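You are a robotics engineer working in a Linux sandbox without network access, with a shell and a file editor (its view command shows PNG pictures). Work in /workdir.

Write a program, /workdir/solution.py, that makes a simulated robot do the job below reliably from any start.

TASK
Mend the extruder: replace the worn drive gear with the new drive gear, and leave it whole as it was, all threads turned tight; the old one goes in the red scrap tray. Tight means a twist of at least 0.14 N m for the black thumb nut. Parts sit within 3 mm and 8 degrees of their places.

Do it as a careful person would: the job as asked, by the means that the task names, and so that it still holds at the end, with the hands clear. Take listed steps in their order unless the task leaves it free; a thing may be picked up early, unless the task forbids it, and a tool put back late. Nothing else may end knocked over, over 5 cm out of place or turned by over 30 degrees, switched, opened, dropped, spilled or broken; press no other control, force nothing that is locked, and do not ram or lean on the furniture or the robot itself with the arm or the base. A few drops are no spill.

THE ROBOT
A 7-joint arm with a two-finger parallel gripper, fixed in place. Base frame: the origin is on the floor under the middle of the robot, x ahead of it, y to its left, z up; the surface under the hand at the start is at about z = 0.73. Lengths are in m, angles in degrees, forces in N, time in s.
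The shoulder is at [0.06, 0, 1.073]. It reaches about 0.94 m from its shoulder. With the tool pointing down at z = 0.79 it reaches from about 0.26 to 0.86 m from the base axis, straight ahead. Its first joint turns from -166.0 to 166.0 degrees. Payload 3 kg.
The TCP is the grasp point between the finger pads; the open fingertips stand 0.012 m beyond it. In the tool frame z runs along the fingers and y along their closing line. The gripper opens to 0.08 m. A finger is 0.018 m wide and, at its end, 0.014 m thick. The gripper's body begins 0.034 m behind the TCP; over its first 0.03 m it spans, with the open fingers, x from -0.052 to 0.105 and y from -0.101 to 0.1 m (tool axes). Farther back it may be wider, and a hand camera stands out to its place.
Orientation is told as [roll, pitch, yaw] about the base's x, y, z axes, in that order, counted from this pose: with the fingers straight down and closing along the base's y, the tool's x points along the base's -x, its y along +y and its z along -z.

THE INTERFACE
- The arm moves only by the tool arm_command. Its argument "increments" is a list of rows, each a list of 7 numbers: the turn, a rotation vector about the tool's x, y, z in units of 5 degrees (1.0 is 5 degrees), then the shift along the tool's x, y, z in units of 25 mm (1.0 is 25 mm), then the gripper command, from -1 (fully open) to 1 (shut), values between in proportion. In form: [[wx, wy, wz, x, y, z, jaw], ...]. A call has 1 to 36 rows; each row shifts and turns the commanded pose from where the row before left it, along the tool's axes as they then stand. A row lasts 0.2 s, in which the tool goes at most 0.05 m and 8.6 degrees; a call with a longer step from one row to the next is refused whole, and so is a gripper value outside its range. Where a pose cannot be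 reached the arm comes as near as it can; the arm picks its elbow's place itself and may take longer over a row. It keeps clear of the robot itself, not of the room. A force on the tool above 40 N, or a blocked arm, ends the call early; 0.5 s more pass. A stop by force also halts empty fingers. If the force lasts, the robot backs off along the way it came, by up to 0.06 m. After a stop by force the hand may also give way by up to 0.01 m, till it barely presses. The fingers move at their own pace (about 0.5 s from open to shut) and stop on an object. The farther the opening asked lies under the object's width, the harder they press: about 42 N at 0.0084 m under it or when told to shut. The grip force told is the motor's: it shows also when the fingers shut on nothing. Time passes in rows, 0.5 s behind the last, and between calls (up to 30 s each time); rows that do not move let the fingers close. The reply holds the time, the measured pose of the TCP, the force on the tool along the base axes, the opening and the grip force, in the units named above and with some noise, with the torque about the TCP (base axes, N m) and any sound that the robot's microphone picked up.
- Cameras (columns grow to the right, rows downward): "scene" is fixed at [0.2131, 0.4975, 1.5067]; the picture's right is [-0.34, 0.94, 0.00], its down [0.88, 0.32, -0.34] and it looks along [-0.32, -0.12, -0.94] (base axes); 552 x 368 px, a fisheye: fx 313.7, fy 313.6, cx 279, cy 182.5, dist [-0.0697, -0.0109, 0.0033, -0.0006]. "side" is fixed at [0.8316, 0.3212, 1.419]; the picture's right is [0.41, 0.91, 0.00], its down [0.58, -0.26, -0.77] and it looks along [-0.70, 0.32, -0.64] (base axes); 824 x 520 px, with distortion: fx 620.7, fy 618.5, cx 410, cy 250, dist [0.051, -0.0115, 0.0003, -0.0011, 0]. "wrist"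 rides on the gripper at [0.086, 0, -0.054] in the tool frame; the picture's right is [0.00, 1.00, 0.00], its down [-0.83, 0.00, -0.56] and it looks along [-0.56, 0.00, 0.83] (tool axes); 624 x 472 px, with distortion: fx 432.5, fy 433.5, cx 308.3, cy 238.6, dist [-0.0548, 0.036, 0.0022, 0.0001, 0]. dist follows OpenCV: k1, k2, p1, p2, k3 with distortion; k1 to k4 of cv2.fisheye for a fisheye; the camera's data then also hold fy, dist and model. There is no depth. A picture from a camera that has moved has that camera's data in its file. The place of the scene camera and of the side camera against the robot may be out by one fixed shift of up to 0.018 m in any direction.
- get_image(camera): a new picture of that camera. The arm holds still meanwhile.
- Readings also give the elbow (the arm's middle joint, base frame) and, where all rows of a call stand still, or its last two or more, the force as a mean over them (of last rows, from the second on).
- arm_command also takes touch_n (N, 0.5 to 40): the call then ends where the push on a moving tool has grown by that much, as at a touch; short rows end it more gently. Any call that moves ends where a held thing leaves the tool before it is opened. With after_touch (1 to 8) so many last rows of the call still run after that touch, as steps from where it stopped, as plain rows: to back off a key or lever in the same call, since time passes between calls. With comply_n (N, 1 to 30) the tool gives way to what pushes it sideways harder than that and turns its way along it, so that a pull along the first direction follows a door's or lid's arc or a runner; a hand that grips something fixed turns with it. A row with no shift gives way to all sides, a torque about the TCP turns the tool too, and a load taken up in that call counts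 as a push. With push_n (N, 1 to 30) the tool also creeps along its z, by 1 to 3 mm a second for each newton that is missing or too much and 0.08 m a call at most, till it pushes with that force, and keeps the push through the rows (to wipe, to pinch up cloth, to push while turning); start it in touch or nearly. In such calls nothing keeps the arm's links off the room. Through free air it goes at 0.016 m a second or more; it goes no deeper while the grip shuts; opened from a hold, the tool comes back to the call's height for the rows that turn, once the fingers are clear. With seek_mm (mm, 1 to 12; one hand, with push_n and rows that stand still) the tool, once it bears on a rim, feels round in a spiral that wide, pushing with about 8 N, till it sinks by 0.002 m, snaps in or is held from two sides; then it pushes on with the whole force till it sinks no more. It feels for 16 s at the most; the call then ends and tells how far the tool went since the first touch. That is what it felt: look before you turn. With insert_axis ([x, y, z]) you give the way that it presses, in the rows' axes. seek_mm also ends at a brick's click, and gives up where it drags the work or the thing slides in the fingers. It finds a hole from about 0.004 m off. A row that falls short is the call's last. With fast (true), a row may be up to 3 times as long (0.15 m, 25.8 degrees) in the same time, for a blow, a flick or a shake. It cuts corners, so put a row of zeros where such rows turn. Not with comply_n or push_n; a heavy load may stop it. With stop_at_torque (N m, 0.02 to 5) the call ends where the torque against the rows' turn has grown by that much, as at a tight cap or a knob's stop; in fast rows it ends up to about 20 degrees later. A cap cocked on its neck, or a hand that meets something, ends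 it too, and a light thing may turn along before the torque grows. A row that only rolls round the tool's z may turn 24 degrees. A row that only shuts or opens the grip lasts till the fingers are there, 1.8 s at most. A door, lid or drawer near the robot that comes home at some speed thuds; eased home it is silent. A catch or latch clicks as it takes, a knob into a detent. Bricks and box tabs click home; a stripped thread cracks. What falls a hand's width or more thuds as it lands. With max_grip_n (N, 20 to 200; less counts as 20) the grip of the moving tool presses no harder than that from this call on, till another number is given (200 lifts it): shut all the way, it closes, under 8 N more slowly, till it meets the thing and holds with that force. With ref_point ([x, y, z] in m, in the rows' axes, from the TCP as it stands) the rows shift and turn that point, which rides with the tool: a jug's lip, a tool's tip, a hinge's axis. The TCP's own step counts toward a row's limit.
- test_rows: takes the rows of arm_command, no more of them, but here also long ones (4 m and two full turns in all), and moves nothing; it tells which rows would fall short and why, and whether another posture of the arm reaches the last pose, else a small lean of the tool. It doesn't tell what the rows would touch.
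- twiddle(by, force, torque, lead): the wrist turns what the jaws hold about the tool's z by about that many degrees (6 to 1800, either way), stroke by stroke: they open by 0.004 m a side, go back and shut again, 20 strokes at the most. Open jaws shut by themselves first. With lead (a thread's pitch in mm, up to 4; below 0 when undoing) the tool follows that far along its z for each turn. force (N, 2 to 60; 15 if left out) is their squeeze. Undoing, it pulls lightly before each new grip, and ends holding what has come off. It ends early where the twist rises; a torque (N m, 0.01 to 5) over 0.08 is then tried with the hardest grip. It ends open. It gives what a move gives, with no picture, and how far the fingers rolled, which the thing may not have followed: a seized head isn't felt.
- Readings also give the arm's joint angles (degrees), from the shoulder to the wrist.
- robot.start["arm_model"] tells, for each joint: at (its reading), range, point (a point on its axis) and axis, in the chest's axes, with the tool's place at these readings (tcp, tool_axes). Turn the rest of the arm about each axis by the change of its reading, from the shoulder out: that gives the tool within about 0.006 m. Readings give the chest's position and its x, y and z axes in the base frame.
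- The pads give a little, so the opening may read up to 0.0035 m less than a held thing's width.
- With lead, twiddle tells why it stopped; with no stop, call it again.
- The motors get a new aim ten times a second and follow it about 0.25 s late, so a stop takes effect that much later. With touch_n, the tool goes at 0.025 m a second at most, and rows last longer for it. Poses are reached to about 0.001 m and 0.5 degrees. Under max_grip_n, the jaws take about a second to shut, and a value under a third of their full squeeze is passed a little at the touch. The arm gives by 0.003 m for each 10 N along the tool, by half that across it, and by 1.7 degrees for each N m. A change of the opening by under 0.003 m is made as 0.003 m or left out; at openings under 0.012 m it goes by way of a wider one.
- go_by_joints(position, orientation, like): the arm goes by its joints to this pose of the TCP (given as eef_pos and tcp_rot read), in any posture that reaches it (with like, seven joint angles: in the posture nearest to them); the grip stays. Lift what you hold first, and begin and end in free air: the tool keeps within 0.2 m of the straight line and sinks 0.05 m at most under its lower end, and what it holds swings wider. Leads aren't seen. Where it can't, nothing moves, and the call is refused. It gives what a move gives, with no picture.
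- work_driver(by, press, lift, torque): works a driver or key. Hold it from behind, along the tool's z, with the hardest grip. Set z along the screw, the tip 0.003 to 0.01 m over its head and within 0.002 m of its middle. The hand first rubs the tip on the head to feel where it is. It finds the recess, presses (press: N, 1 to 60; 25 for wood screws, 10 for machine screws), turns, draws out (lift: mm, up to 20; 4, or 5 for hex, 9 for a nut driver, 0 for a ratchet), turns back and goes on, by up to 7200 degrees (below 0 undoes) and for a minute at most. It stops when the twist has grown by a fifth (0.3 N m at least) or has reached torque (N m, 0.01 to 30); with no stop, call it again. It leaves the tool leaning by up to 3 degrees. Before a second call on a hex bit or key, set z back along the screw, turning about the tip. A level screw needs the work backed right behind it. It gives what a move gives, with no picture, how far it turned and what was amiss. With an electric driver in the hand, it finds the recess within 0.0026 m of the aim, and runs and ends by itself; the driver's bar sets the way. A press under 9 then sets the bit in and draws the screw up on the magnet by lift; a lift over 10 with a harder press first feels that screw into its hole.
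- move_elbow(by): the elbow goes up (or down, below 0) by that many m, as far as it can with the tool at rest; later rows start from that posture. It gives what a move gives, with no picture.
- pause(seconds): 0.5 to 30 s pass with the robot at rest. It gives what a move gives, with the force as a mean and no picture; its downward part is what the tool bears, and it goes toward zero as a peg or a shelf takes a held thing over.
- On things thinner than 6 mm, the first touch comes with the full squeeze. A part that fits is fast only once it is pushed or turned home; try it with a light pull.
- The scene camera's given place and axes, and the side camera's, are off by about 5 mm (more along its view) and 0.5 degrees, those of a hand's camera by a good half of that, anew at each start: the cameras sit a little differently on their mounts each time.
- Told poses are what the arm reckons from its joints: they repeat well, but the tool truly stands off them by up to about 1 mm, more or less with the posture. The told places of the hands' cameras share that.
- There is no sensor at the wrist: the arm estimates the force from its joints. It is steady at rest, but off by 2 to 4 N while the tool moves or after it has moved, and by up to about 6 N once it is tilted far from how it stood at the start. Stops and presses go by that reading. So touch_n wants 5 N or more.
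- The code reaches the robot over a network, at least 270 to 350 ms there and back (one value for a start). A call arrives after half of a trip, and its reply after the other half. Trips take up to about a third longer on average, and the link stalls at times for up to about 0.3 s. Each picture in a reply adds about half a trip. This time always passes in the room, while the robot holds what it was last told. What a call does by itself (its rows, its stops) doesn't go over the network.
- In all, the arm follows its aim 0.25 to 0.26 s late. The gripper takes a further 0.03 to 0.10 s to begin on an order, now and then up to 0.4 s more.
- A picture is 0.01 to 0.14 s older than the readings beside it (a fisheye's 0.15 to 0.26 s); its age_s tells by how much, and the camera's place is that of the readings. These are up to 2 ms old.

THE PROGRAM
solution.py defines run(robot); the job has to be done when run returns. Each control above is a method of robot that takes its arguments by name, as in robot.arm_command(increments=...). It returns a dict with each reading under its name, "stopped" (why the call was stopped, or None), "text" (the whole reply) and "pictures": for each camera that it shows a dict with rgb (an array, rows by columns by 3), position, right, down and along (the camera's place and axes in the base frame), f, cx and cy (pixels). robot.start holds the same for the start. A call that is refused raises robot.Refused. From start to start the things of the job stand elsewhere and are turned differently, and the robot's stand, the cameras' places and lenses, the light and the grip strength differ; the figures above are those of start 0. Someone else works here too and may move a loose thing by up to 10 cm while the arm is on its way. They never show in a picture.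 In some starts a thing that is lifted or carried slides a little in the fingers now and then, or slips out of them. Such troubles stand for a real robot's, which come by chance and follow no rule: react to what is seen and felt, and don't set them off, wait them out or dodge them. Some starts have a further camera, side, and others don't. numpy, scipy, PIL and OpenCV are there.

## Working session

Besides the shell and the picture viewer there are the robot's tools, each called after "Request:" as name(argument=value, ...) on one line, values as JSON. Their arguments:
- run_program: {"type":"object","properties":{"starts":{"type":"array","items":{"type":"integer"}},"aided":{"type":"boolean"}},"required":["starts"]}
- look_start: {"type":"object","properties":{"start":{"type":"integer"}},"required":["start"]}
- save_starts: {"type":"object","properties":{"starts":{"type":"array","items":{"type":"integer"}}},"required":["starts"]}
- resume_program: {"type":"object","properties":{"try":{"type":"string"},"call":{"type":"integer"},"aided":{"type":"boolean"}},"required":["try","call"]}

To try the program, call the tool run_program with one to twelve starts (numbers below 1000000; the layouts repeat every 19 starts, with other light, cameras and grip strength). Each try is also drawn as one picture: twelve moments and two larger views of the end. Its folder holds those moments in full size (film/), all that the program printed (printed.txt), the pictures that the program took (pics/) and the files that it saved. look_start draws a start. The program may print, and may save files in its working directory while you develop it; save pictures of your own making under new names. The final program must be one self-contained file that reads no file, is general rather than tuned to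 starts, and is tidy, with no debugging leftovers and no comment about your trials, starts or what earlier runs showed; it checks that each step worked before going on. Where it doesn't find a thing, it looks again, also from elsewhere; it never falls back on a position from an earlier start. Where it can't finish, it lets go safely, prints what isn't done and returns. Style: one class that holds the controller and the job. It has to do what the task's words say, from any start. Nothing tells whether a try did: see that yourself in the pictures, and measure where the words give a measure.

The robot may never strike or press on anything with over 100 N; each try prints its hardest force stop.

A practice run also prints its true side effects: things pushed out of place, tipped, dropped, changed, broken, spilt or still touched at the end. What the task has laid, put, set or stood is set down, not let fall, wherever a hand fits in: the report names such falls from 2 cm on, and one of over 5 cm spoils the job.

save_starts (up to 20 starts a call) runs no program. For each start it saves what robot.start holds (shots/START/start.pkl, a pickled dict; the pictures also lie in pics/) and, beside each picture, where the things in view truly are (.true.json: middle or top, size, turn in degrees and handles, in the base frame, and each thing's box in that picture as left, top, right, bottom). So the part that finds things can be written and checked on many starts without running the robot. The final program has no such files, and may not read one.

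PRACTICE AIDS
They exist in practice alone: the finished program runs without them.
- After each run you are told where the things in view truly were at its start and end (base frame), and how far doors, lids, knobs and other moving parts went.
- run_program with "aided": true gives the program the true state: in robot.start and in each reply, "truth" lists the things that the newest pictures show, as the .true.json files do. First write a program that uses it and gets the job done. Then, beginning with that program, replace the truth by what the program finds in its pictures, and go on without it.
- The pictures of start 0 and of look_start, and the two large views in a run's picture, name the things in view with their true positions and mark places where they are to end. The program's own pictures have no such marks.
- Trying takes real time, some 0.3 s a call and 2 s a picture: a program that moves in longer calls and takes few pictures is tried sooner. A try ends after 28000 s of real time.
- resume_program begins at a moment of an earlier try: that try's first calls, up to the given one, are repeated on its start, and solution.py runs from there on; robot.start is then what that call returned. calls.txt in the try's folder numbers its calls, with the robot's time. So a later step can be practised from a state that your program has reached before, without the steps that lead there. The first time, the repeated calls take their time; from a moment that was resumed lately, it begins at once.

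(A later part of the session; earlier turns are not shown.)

View /workdir/dev/a.png

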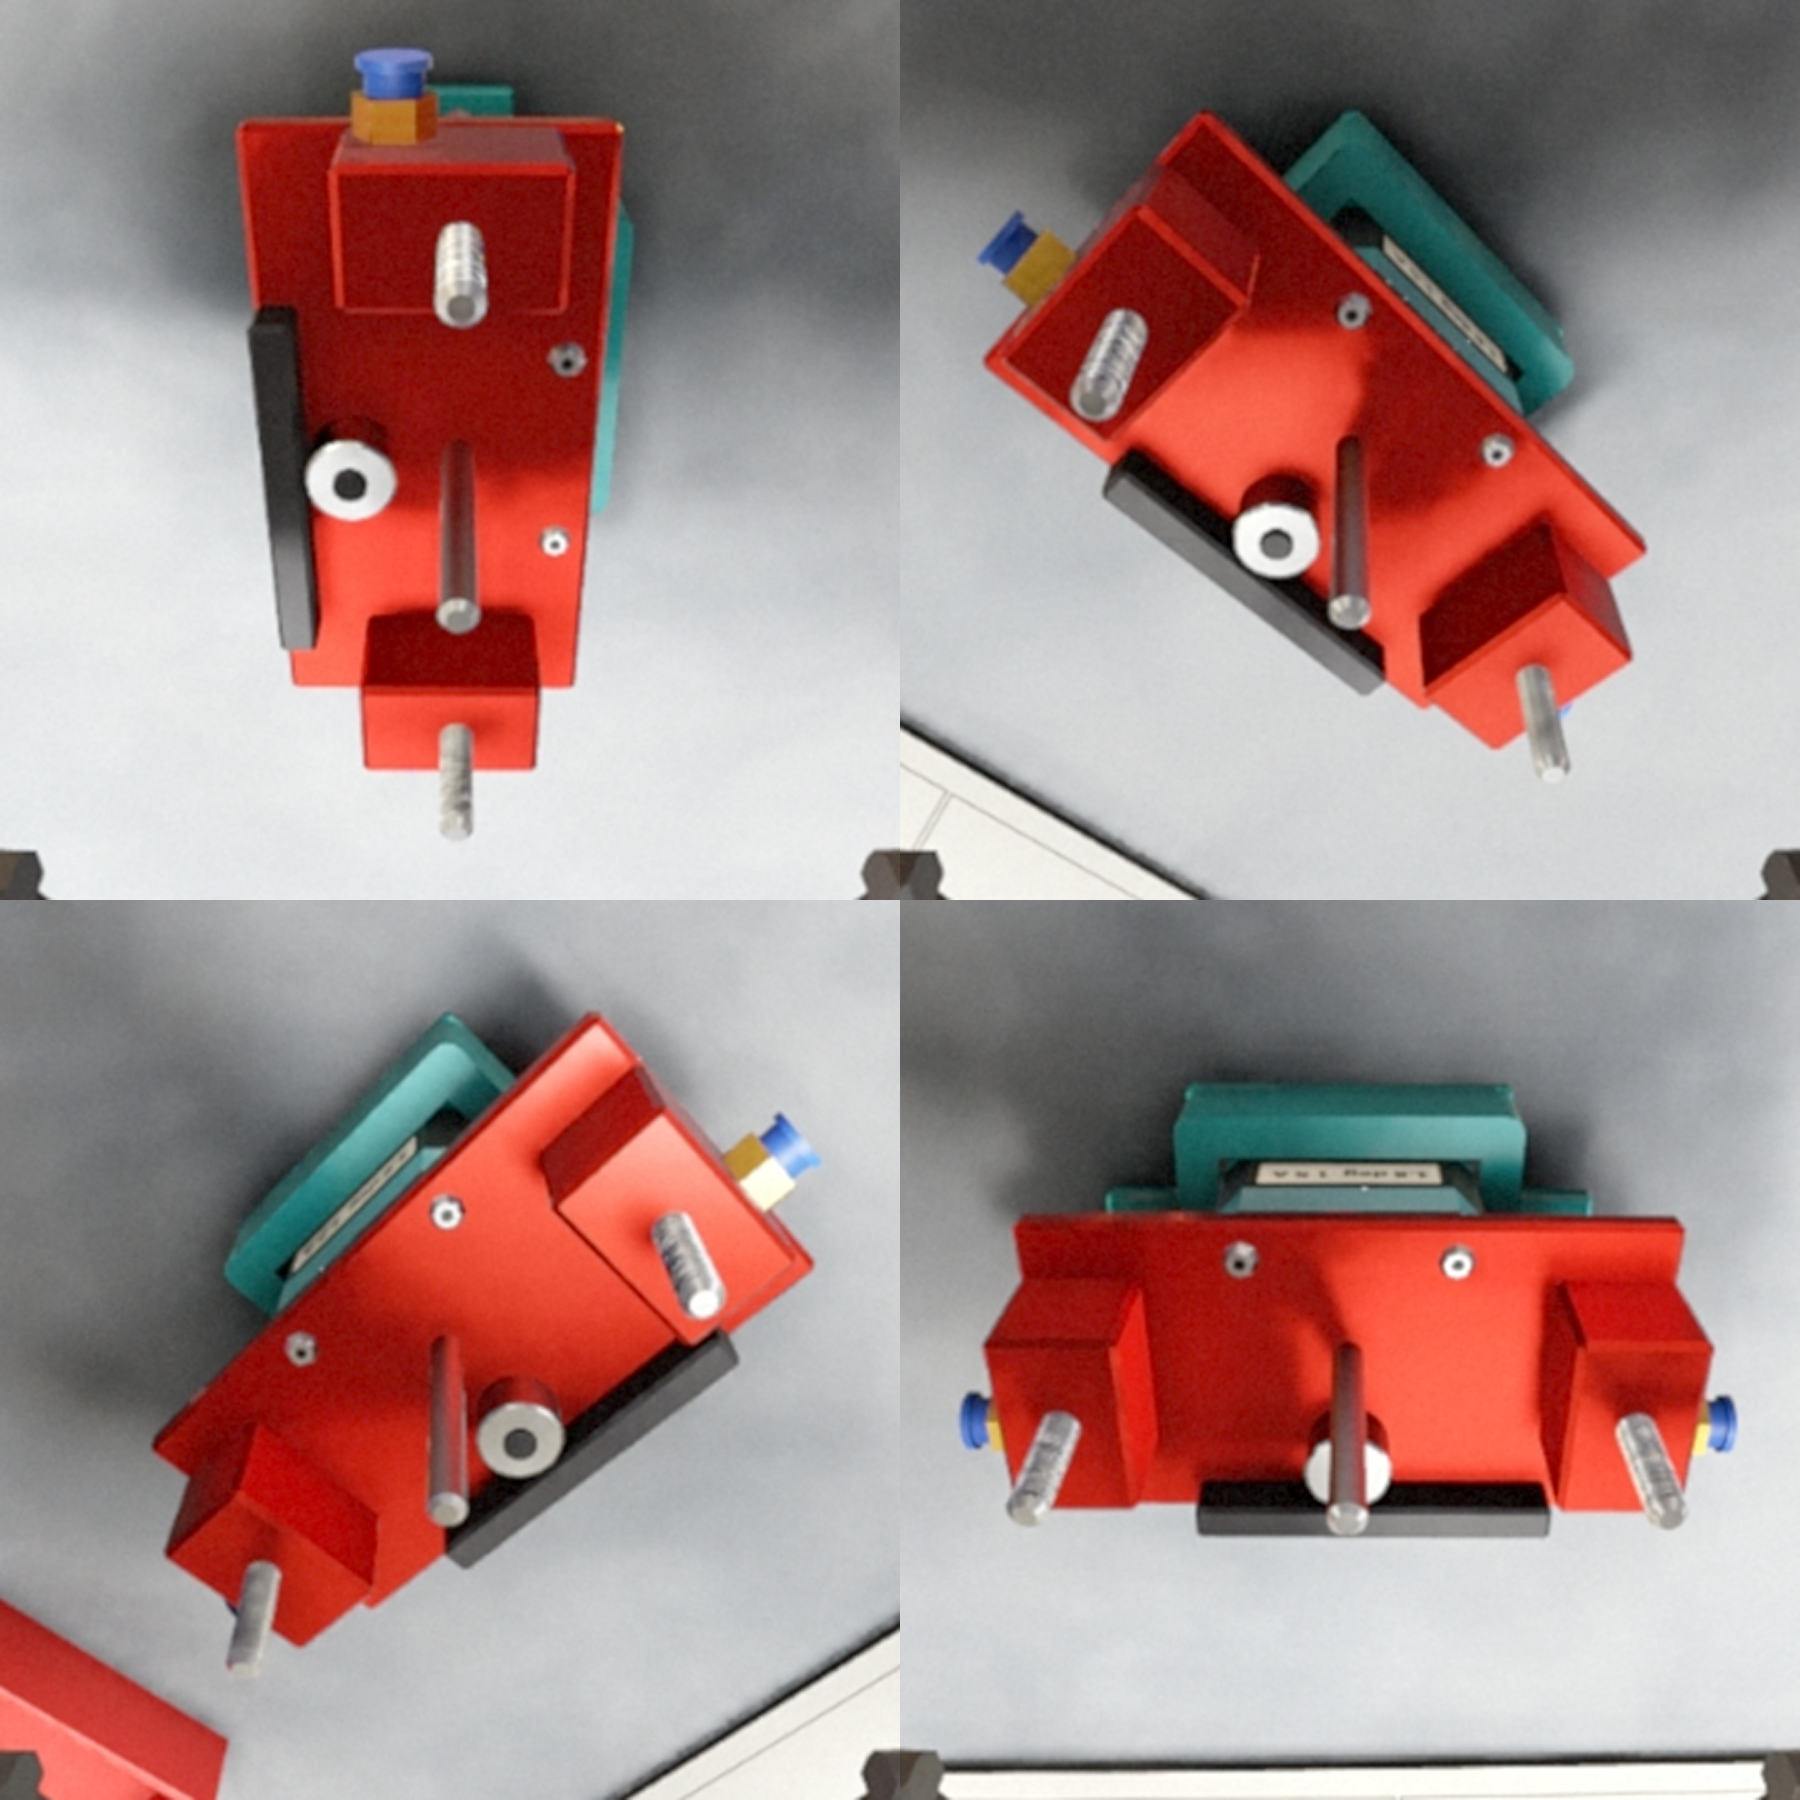

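```bash
cd /workdir && ls . dev runs shots | head -100 && cat dev/base.py && cat dev/geo0.py && cat dev/truth.py && cat dev/mont.py
```

```text
.:
dev
pics
runs
shots
solution.py
start0

dev:
a.png
b.png
base.py
c.png
e1.py
e2.py
e3.py
e4.py
e5.py
e6.py
e7.py
e8.py
e9.py
geo0.py
mont.py
truth.py

runs:
002_start0
003_start0
004_start0
005_start0
006_start0
007_start0
008_start0
009_start0
010_start0
011_start0
012_start0

shots:
0
1
10
11
12
13
14
15
16
17
18
2
3
4
5
6
7
8
9
import numpy as np, cv2, pickle, time
from scipy.spatial.transform import Rotation as Rot
DOWN=np.diag([-1.,1.,-1.])
def tool_rot(yaw,pitch=0.,roll=0.):
    return Rot.from_euler('z',yaw,degrees=True).as_matrix()@Rot.from_euler('xy',[roll,pitch],degrees=True).as_matrix()@DOWN
class B:
    def __init__(s,robot):
        s.r=robot; s.last=robot.start; s.jaw=-1.; s.n=0; s.log=[]
    @property
    def p(s): return np.array(s.last['eef_pos'],float)
    @property
    def R(s): return Rot.from_euler('xyz',s.last['tcp_rot'],degrees=True).as_matrix()@DOWN
    def show(s,tag):
        l=s.last
        print(tag,'t',l['time'],l['eef_pos'],l['tcp_rot'],'F',l['ft_force'],'T',l['wrist_torque'],'w',l['gripper_width'],l['grip_force'],'j7',l['joint angles'][6],(l['stopped'] or '')[:70])
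        ex=[x for x in l['text'].split('\n') if not x.startswith(('time','eef_pos','tcp_rot','ft_force:','wrist_torque','gripper_width','grip_force','joint angles','elbow','chest','joints allow','stopped in'))]
        if ex: print('     ',ex)
    def rows(s,p,R,step=0.03,turn=7.):
        p0,R0=s.p,s.R
        rv=Rot.from_matrix(R0.T@R).as_rotvec()
        n=max(1,int(np.ceil(max(np.linalg.norm(p-p0)/step,np.degrees(np.linalg.norm(rv))/turn))))
        out=[]
        for i in range(n):
            Ri=R0@Rot.from_rotvec(rv*i/n).as_matrix()
            out.append([*(np.degrees(rv)/n/5),*(Ri.T@(p-p0)/n/0.025),s.jaw])
        return [[float(x) for x in r] for r in out]
    def move(s,p,R=None,step=0.03,turn=7.,tag='move',**k):
        R=s.R if R is None else R
        rows=s.rows(np.array(p,float),R,step,turn)
        while rows:
            s.last=s.r.arm_command(increments=rows[:36],**k); rows=rows[36:]
            if s.last['stopped']: break
        s.show(tag)
    def grip(s,w,tag='grip',**k):
        s.jaw=float(np.clip(1-w/0.04,-1,1))
        s.last=s.r.arm_command(increments=[[0,0,0,0,0,0,s.jaw]],**k); s.show(tag)
    def do(s,name,**k):
        s.last=getattr(s.r,name)(**k); s.show(name+str(k))
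    def snap(s,tag,cam='wrist'):
        r=s.r.get_image(camera=cam)
        pic=r['pictures'][cam]
        cv2.imwrite(f'{tag}.png',pic['rgb'][...,::-1])
        pickle.dump({k:v for k,v in r.items()},open(f'{tag}.pkl','wb'))
        return r
    def things(s,name):
        return [o for o in s.r.start['truth'] if o['name']==name] 

def tr(b,names):
    r=b.last
    for o in r['truth']:
        if any(n in o['name'] for n in names): print('     truth',o['name'],o.get('centre'),o.get('yaw'),o.get('tilt'))
import numpy as np, cv2, pickle
from scipy.spatial.transform import Rotation as Rot
from scipy.optimize import least_squares
DOWN=np.diag([-1.,1.,-1.])
def load(f):
    r=pickle.load(open(f,'rb')); p=r['pictures']['wrist']
    return dict(rgb=p['rgb'],pos=np.array(p['position']),R=np.array([p['right'],p['down'],p['along']]).T,
      K=np.array([[p['f'],0,p['cx']],[0,p['fy'],p['cy']],[0,0,1]]),dist=np.array(p['dist']),r=r)
def proj(v,P,cal=np.zeros(6)):
    R=v['R']@Rot.from_rotvec(cal[3:]).as_matrix(); c=v['pos']+v['R']@cal[:3]
    Q=(P-c)@R
    return cv2.projectPoints(Q.reshape(-1,1,3),np.zeros(3),np.zeros(3),v['K'],v['dist'])[0].reshape(-1,2)
def world(P,e):
    a=np.radians(e[3]); R=np.array([[np.cos(a),-np.sin(a),0],[np.sin(a),np.cos(a),0],[0,0,1]])
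    return P@R.T+e[:3]
import pickle,json,glob,numpy as np
def truth(s):
    seen={}
    for f in glob.glob(f'/workdir/shots/{s}/pics/*.true.json'):
        for o in json.load(open(f))['things']:
            o={k:v for k,v in o.items() if k!='box'}
            seen[json.dumps(o)]=o
    return list(seen.values())
def get(t,n): return [o for o in t if o['name']==n]
if __name__=='__main__':
  import sys
  for s in map(int,sys.argv[1:]):
    d=pickle.load(open(f'/workdir/shots/{s}/start.pkl','rb'))
    t=truth(s)
    c=get(t,'extruder cover')[0]; g=get(t,'new drive gear'); tr=get(t,'red scrap tray'); l=get(t,'extruder leaflet')
    a=np.radians(c['yaw']); R=np.array([[np.cos(a),np.sin(a)],[-np.sin(a),np.cos(a)]])
    loc=lambda p:np.round(R@(np.array(p[:2])-c['centre'][:2]),3)
    print(s,list(d['pictures']),'ext',c['centre'][:2],c['yaw'],'r%.2f'%np.hypot(c['centre'][0]-.06,c['centre'][1]),'gear',loc(g[0]['centre']) if g else None,'tray',loc(tr[0].get('top',tr[0].get('centre'))) if tr else None,'leaf',(loc(l[0]['centre']),l[0]['yaw']-c['yaw']) if l else None,'j',d['joint angles'])
import sys,cv2,numpy as np
out=sys.argv[1]; cols=int(sys.argv[2]); sc=float(sys.argv[3])
ims=[]
for f in sys.argv[4:]:
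    m=cv2.imread(f); m=cv2.resize(m,None,fx=sc,fy=sc,interpolation=cv2.INTER_CUBIC if sc>1 else cv2.INTER_AREA)
    cv2.putText(m,'/'.join(f.split('/')[-2:]),(4,14),0,0.45,(0,255,0),1); ims.append(m)
h=max(m.shape[0] for m in ims); w=max(m.shape[1] for m in ims)
W=np.zeros((h*((len(ims)+cols-1)//cols),w*cols,3),np.uint8)
for i,m in enumerate(ims): W[i//cols*h:i//cols*h+m.shape[0],i%cols*w:i%cols*w+m.shape[1]]=m
cv2.imwrite(out,W)
```

```bash
cd /workdir && python dev/truth.py 0 1 2 3 4 5 6 7 8 9 10 11 12 13 14 15 16 17 18; cat shots/0/pics/000_wrist.true.json | head -c 5000
```

```text
0 ['scene', 'wrist', 'side'] ext [0.284, 0.69] -11.0 r0.73 gear [-0.074 -0.12 ] tray [0.19 0.02] leaf None j [72.9, -25.8, 29.2, 137.4, 13.5, 66.1, 94.1]
1 ['scene', 'wrist', 'side'] ext [0.319, 0.723] -9.0 r0.77 gear [-0.081 -0.046] tray [0.101 0.036] leaf None j [73.6, -8.3, 0.4, 122.0, 0.1, 66.2, 73.9]
2 ['scene', 'wrist', 'side'] ext [0.051, 0.728] 10.0 r0.73 gear [-0.064 -0.07 ] tray [0.13  0.029] leaf None j [67.7, -12.3, 0.8, 138.1, 0.1, 54.2, 68.4]
3 ['scene', 'wrist', 'side'] ext [0.251, 0.675] -5.0 r0.70 gear [-0.21  -0.015] tray [-0.063 -0.099] leaf None j [36.3, -17.7, 1.8, 141.1, 0.7, 56.6, 37.7]
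4 ['scene', 'wrist', 'side'] ext [0.533, -0.396] -99.0 r0.62 gear [-0.031  0.053] tray [ 0.023 -0.099] leaf None j [-6.7, -42.2, -11.3, 158.3, -8.4, 63.6, -11.4]
5 ['scene', 'wrist', 'side'] ext [0.16, 0.733] 8.0 r0.74 gear [-0.049 -0.187] tray [ 0.086 -0.075] leaf None j [68.1, -28.5, 0.1, 156.0, -0.1, 52.3, 68.2]
6 ['scene', 'wrist', 'side'] ext [0.077, 0.737] 9.0 r0.74 gear [ 0.103 -0.033] tray [-0.008 -0.106] leaf None j [64.9, -35.9, 27.3, 143.8, 16.7, 69.7, 81.8]
7 ['scene', 'wrist', 'side'] ext [0.19, 0.741] -1.0 r0.75 gear [-0.16  -0.057] tray [0.126 0.022] leaf None j [57.9, -10.9, 41.5, 125.7, 8.1, 62.8, 95.2]
8 ['scene', 'wrist', 'side'] ext [0.172, 0.768] 1.0 r0.78 gear [-0.087 -0.054] tray [0.063 0.069] leaf None j [59.6, -19.2, 31.2, 139.1, 11.7, 58.1, 83.2]
9 ['scene', 'wrist', 'side'] ext [0.265, 0.593] -4.0 r0.63 gear [-0.025 -0.119] tray [0.117 0.018] leaf None j [59.7, -27.1, 36.5, 148.9, 19.3, 55.0, 81.7]
10 ['scene', 'wrist', 'side'] ext [0.534, -0.363] -101.0 r0.60 gear [-0.175 -0.058] tray [-0.015 -0.103] leaf (array([-0.085,  0.196]), 8.0) j [-21.6, -30.6, -1.2, 158.2, -0.8, 52.3, -22.0]
11 ['scene', 'wrist', 'side'] ext [0.582, -0.298] -93.0 r0.60 gear [-0.01  -0.107] tray [0.118 0.003] leaf (array([-0.005,  0.218]), 7.0) j [13.2, -24.2, -43.8, 141.9, -19.7, 57.6, -17.2]
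12 ['scene', 'wrist', 'side'] ext [0.228, 0.615] -8.0 r0.64 gear [-0.09   0.007] tray [ 0.062 -0.078] leaf None j [56.3, -13.4, 47.1, 129.7, 11.3, 60.1, 96.8]
13 ['scene', 'wrist', 'side'] ext [0.246, 0.7] -3.0 r0.72 gear [-0.216 -0.126] tray [ 0.097 -0.076] leaf None j [74.5, -16.6, 1.4, 145.0, 0.5, 51.6, 75.6]
14 ['scene', 'wrist', 'side'] ext [0.241, 0.746] -8.0 r0.77 gear [ 0.089 -0.084] tray [ 0.133 -0.007] leaf None j [61.3, -4.2, 1.9, 119.1, 0.2, 65.0, 63.2]
15 ['scene', 'wrist', 'side'] ext [0.197, 0.625] -6.0 r0.64 gear [-0.12 -0.11] tray [0.19  0.022] leaf None j [47.0, -15.6, 55.8, 133.8, 15.6, 56.1, 92.8]
16 ['scene', 'wrist', 'side'] ext [0.601, -0.129] -88.0 r0.56 gear [-0.115  0.053] tray [-0.01 -0.11] leaf None j [-22.9, -31.6, -16.6, 144.4, -9.4, 66.4, -33.4]
17 ['scene', 'wrist', 'side'] ext [0.323, 0.694] -4.0 r0.74 gear [-0.09   0.056] tray [ 0.055 -0.089] leaf None j [71.2, -10.8, 0.1, 124.8, 0.0, 66.0, 71.3]
18 ['scene', 'wrist', 'side'] ext [0.554, 0.538] -35.0 r0.73 gear [ 0.051 -0.051] tray [-0.107 -0.036] leaf None j [73.8, -24.7, 11.1, 148.9, 5.6, 55.6, 80.8]
{"time_s": 0.0, "things": [{"name": "new drive gear", "centre": [0.188, 0.586, 0.739], "size": [0.014, 0.014, 0.019], "yaw": -101.0, "tilt": 0, "foot_top_z": [0.73, 0.749], "box": [444, 261, 460, 279]}, {"name": "extruder cover", "centre": [0.284, 0.69, 0.801], "size": [0.096, 0.026, 0.009], "yaw": -11.0, "tilt": 0, "foot_top_z": [0.797, 0.806], "box": [521, 331, 563, 363]}, {"name": "black thumb nut", "centre": [0.245, 0.697, 0.813], "size": [0.02, 0.02, 0.014], "yaw": -11.0, "tilt": 0, "foot_top_z": [0.806, 0.82], "box": [544, 340, 565, 358]}, {"name": "black thumb nut", "centre": [0.322, 0.682, 0.813], "size": [0.02, 0.02, 0.014], "yaw": -11.0, "tilt": 0, "foot_top_z": [0.806, 0.82]}, {"name":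 "feed knob", "centre": [0.284, 0.69, 0.817], "size": [0.024, 0.024, 0.017], "yaw": -11.0, "tilt": 0, "foot_top_z": [0.808, 0.825]}, {"name": "worn drive gear", "centre": [0.284, 0.69, 0.786], "size": [0.014, 0.014, 0.019], "yaw": -11.0, "tilt": 0, "foot_top_z": [0.777, 0.796], "box": [520, 343, 531, 355]}, {"name": "red scrap tray", "top": [0.474, 0.673, 0.734], "size": [0.092, 0.072], "yaw": -11.0}]}
```

```bash
cd /workdir && ls runs/002_start0 runs/006_start0 | head -120; python dev/mont.py dev/a.png 2 1.2 runs/006_start0/s0.png runs/006_start0/s1.png runs/006_start0/s2.png runs/006_start0/s3.png; python dev/mont.py dev/b.png 3 0.9 runs/002_start0/v[0-5].png
```

```text
runs/002_start0:
calls.txt
film
film.png
g0.pkl
g0.png
g1.pkl
g1.png
g2.pkl
g2.png
g3.pkl
g3.png
leaf.pkl
leaf.png
pics
printed.txt
solution.py
v0.pkl
v0.png
v1.pkl
v1.png
v2.pkl
v2.png
v3.pkl
v3.png
v4.pkl
v4.png
v5.pkl
v5.png
v6.pkl
v6.png
v7.pkl
v7.png

runs/006_start0:
c0.pkl
c0.png
c1.pkl
c1.png
c2.pkl
c2.png
c3.pkl
c3.png
c4.pkl
c4.png
calls.txt
cover_left.pkl
cover_left.png
cover_put.pkl
cover_put.png
film
film.png
nut_held.pkl
nut_held.png
nut_left.pkl
nut_left.png
nut_put.pkl
nut_put.png
pics
printed.txt
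s0.pkl
s0.png
s1.pkl
s1.png
s2.pkl
s2.png
s3.pkl
s3.png
s4.pkl
s4.png
solution.py
w0.pkl
w0.png
w1.pkl
w1.png
w2.pkl
w2.png
w3.pkl
w3.png
w4.pkl
w4.png
w5.pkl
w5.png
w6.pkl
w6.png
worn_left.pkl
worn_left.png
worn_put.pkl
worn_put.png
```

View /workdir/dev/a.png

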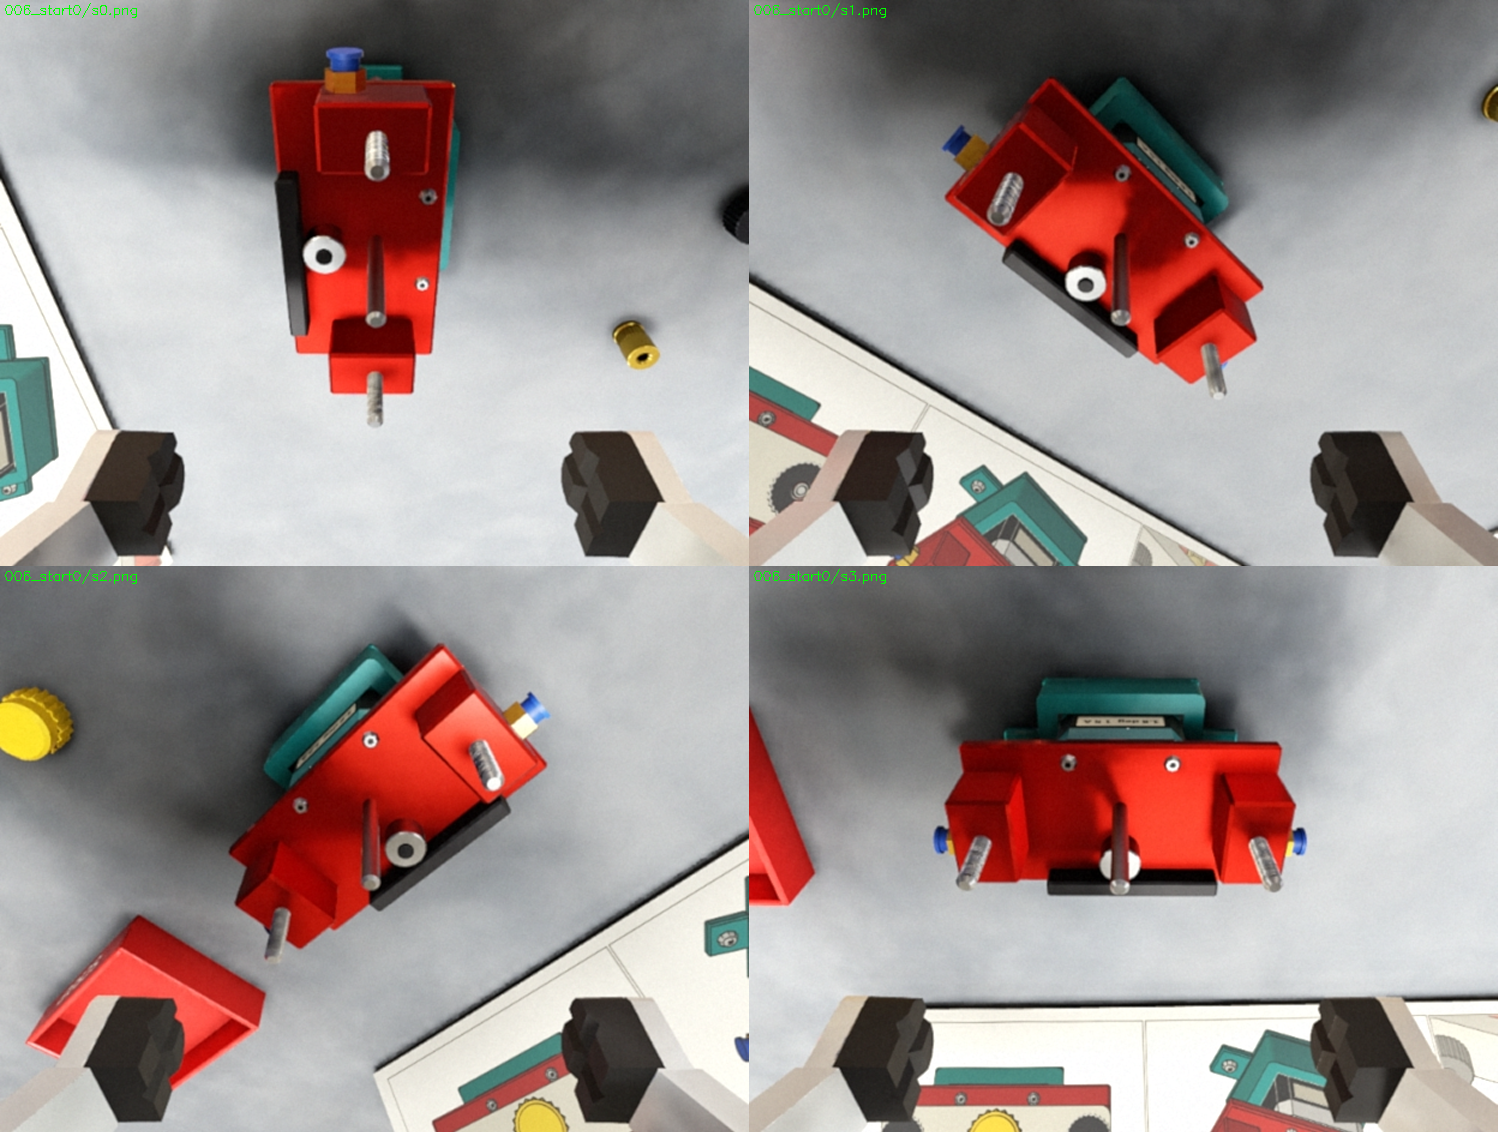

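View /workdir/dev/b.png

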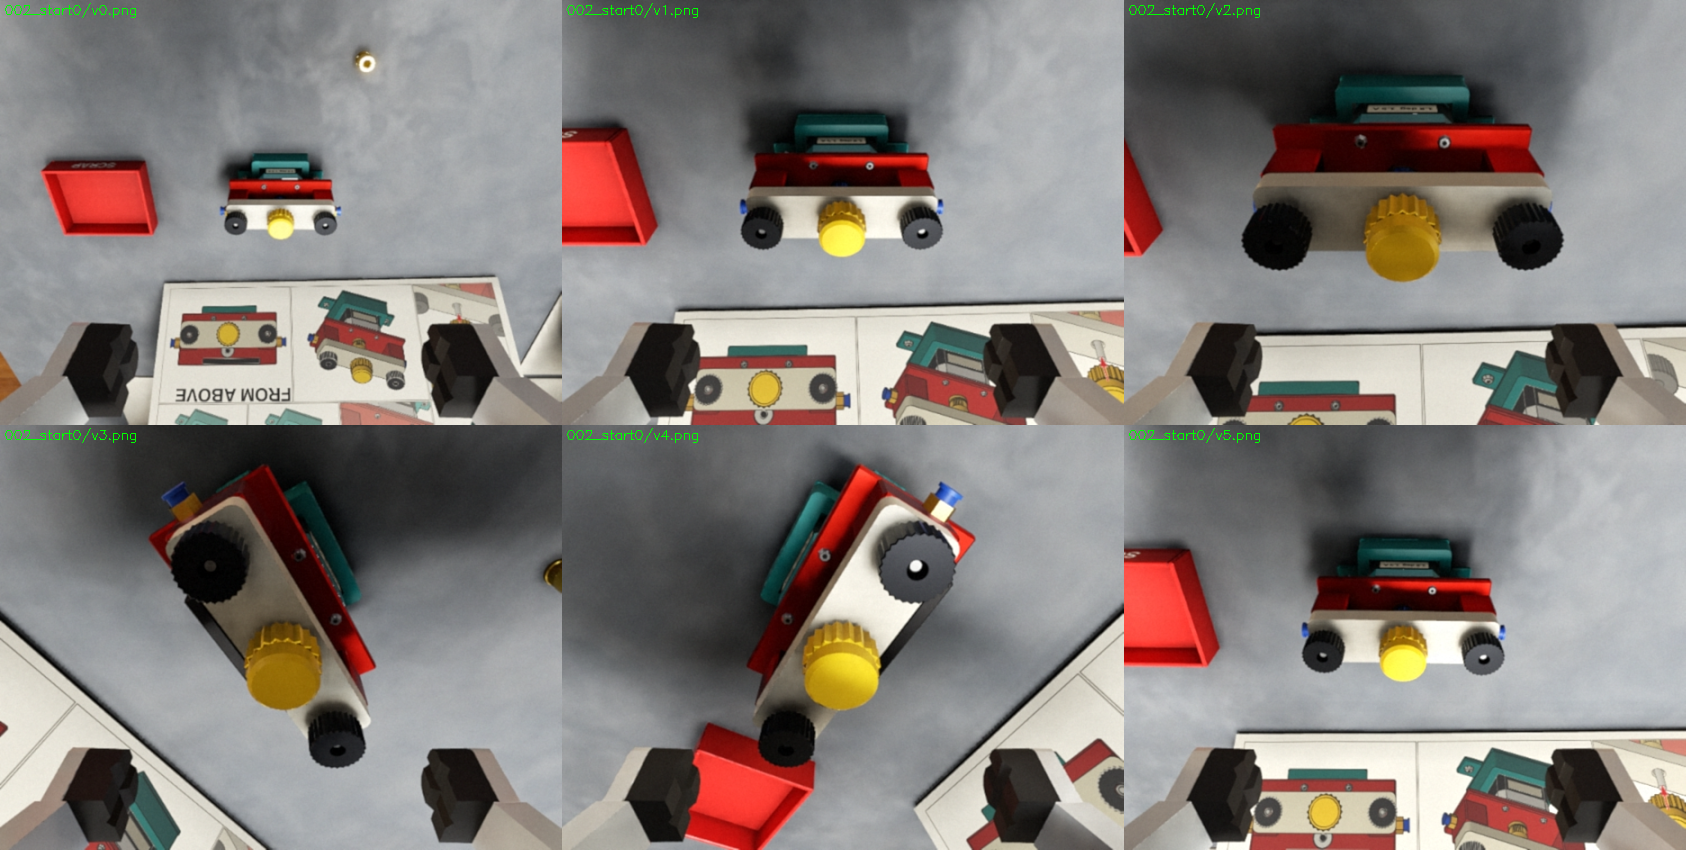

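```bash
cd /workdir && python dev/mont.py dev/a.png 4 0.8 $(for i in 0 1 2 3 4 5 6 7 8 9 10 11 12 13 14 15 16 17 18; do echo shots/$i/pics/000_scene.png; done); python dev/mont.py dev/b.png 5 0.6 $(for i in 0 1 2 3 4 5 6 7 8 9 10 11 12 13 14 15 16 17 18; do echo shots/$i/pics/000_wrist.png; done)
```

```text
(no output)
```

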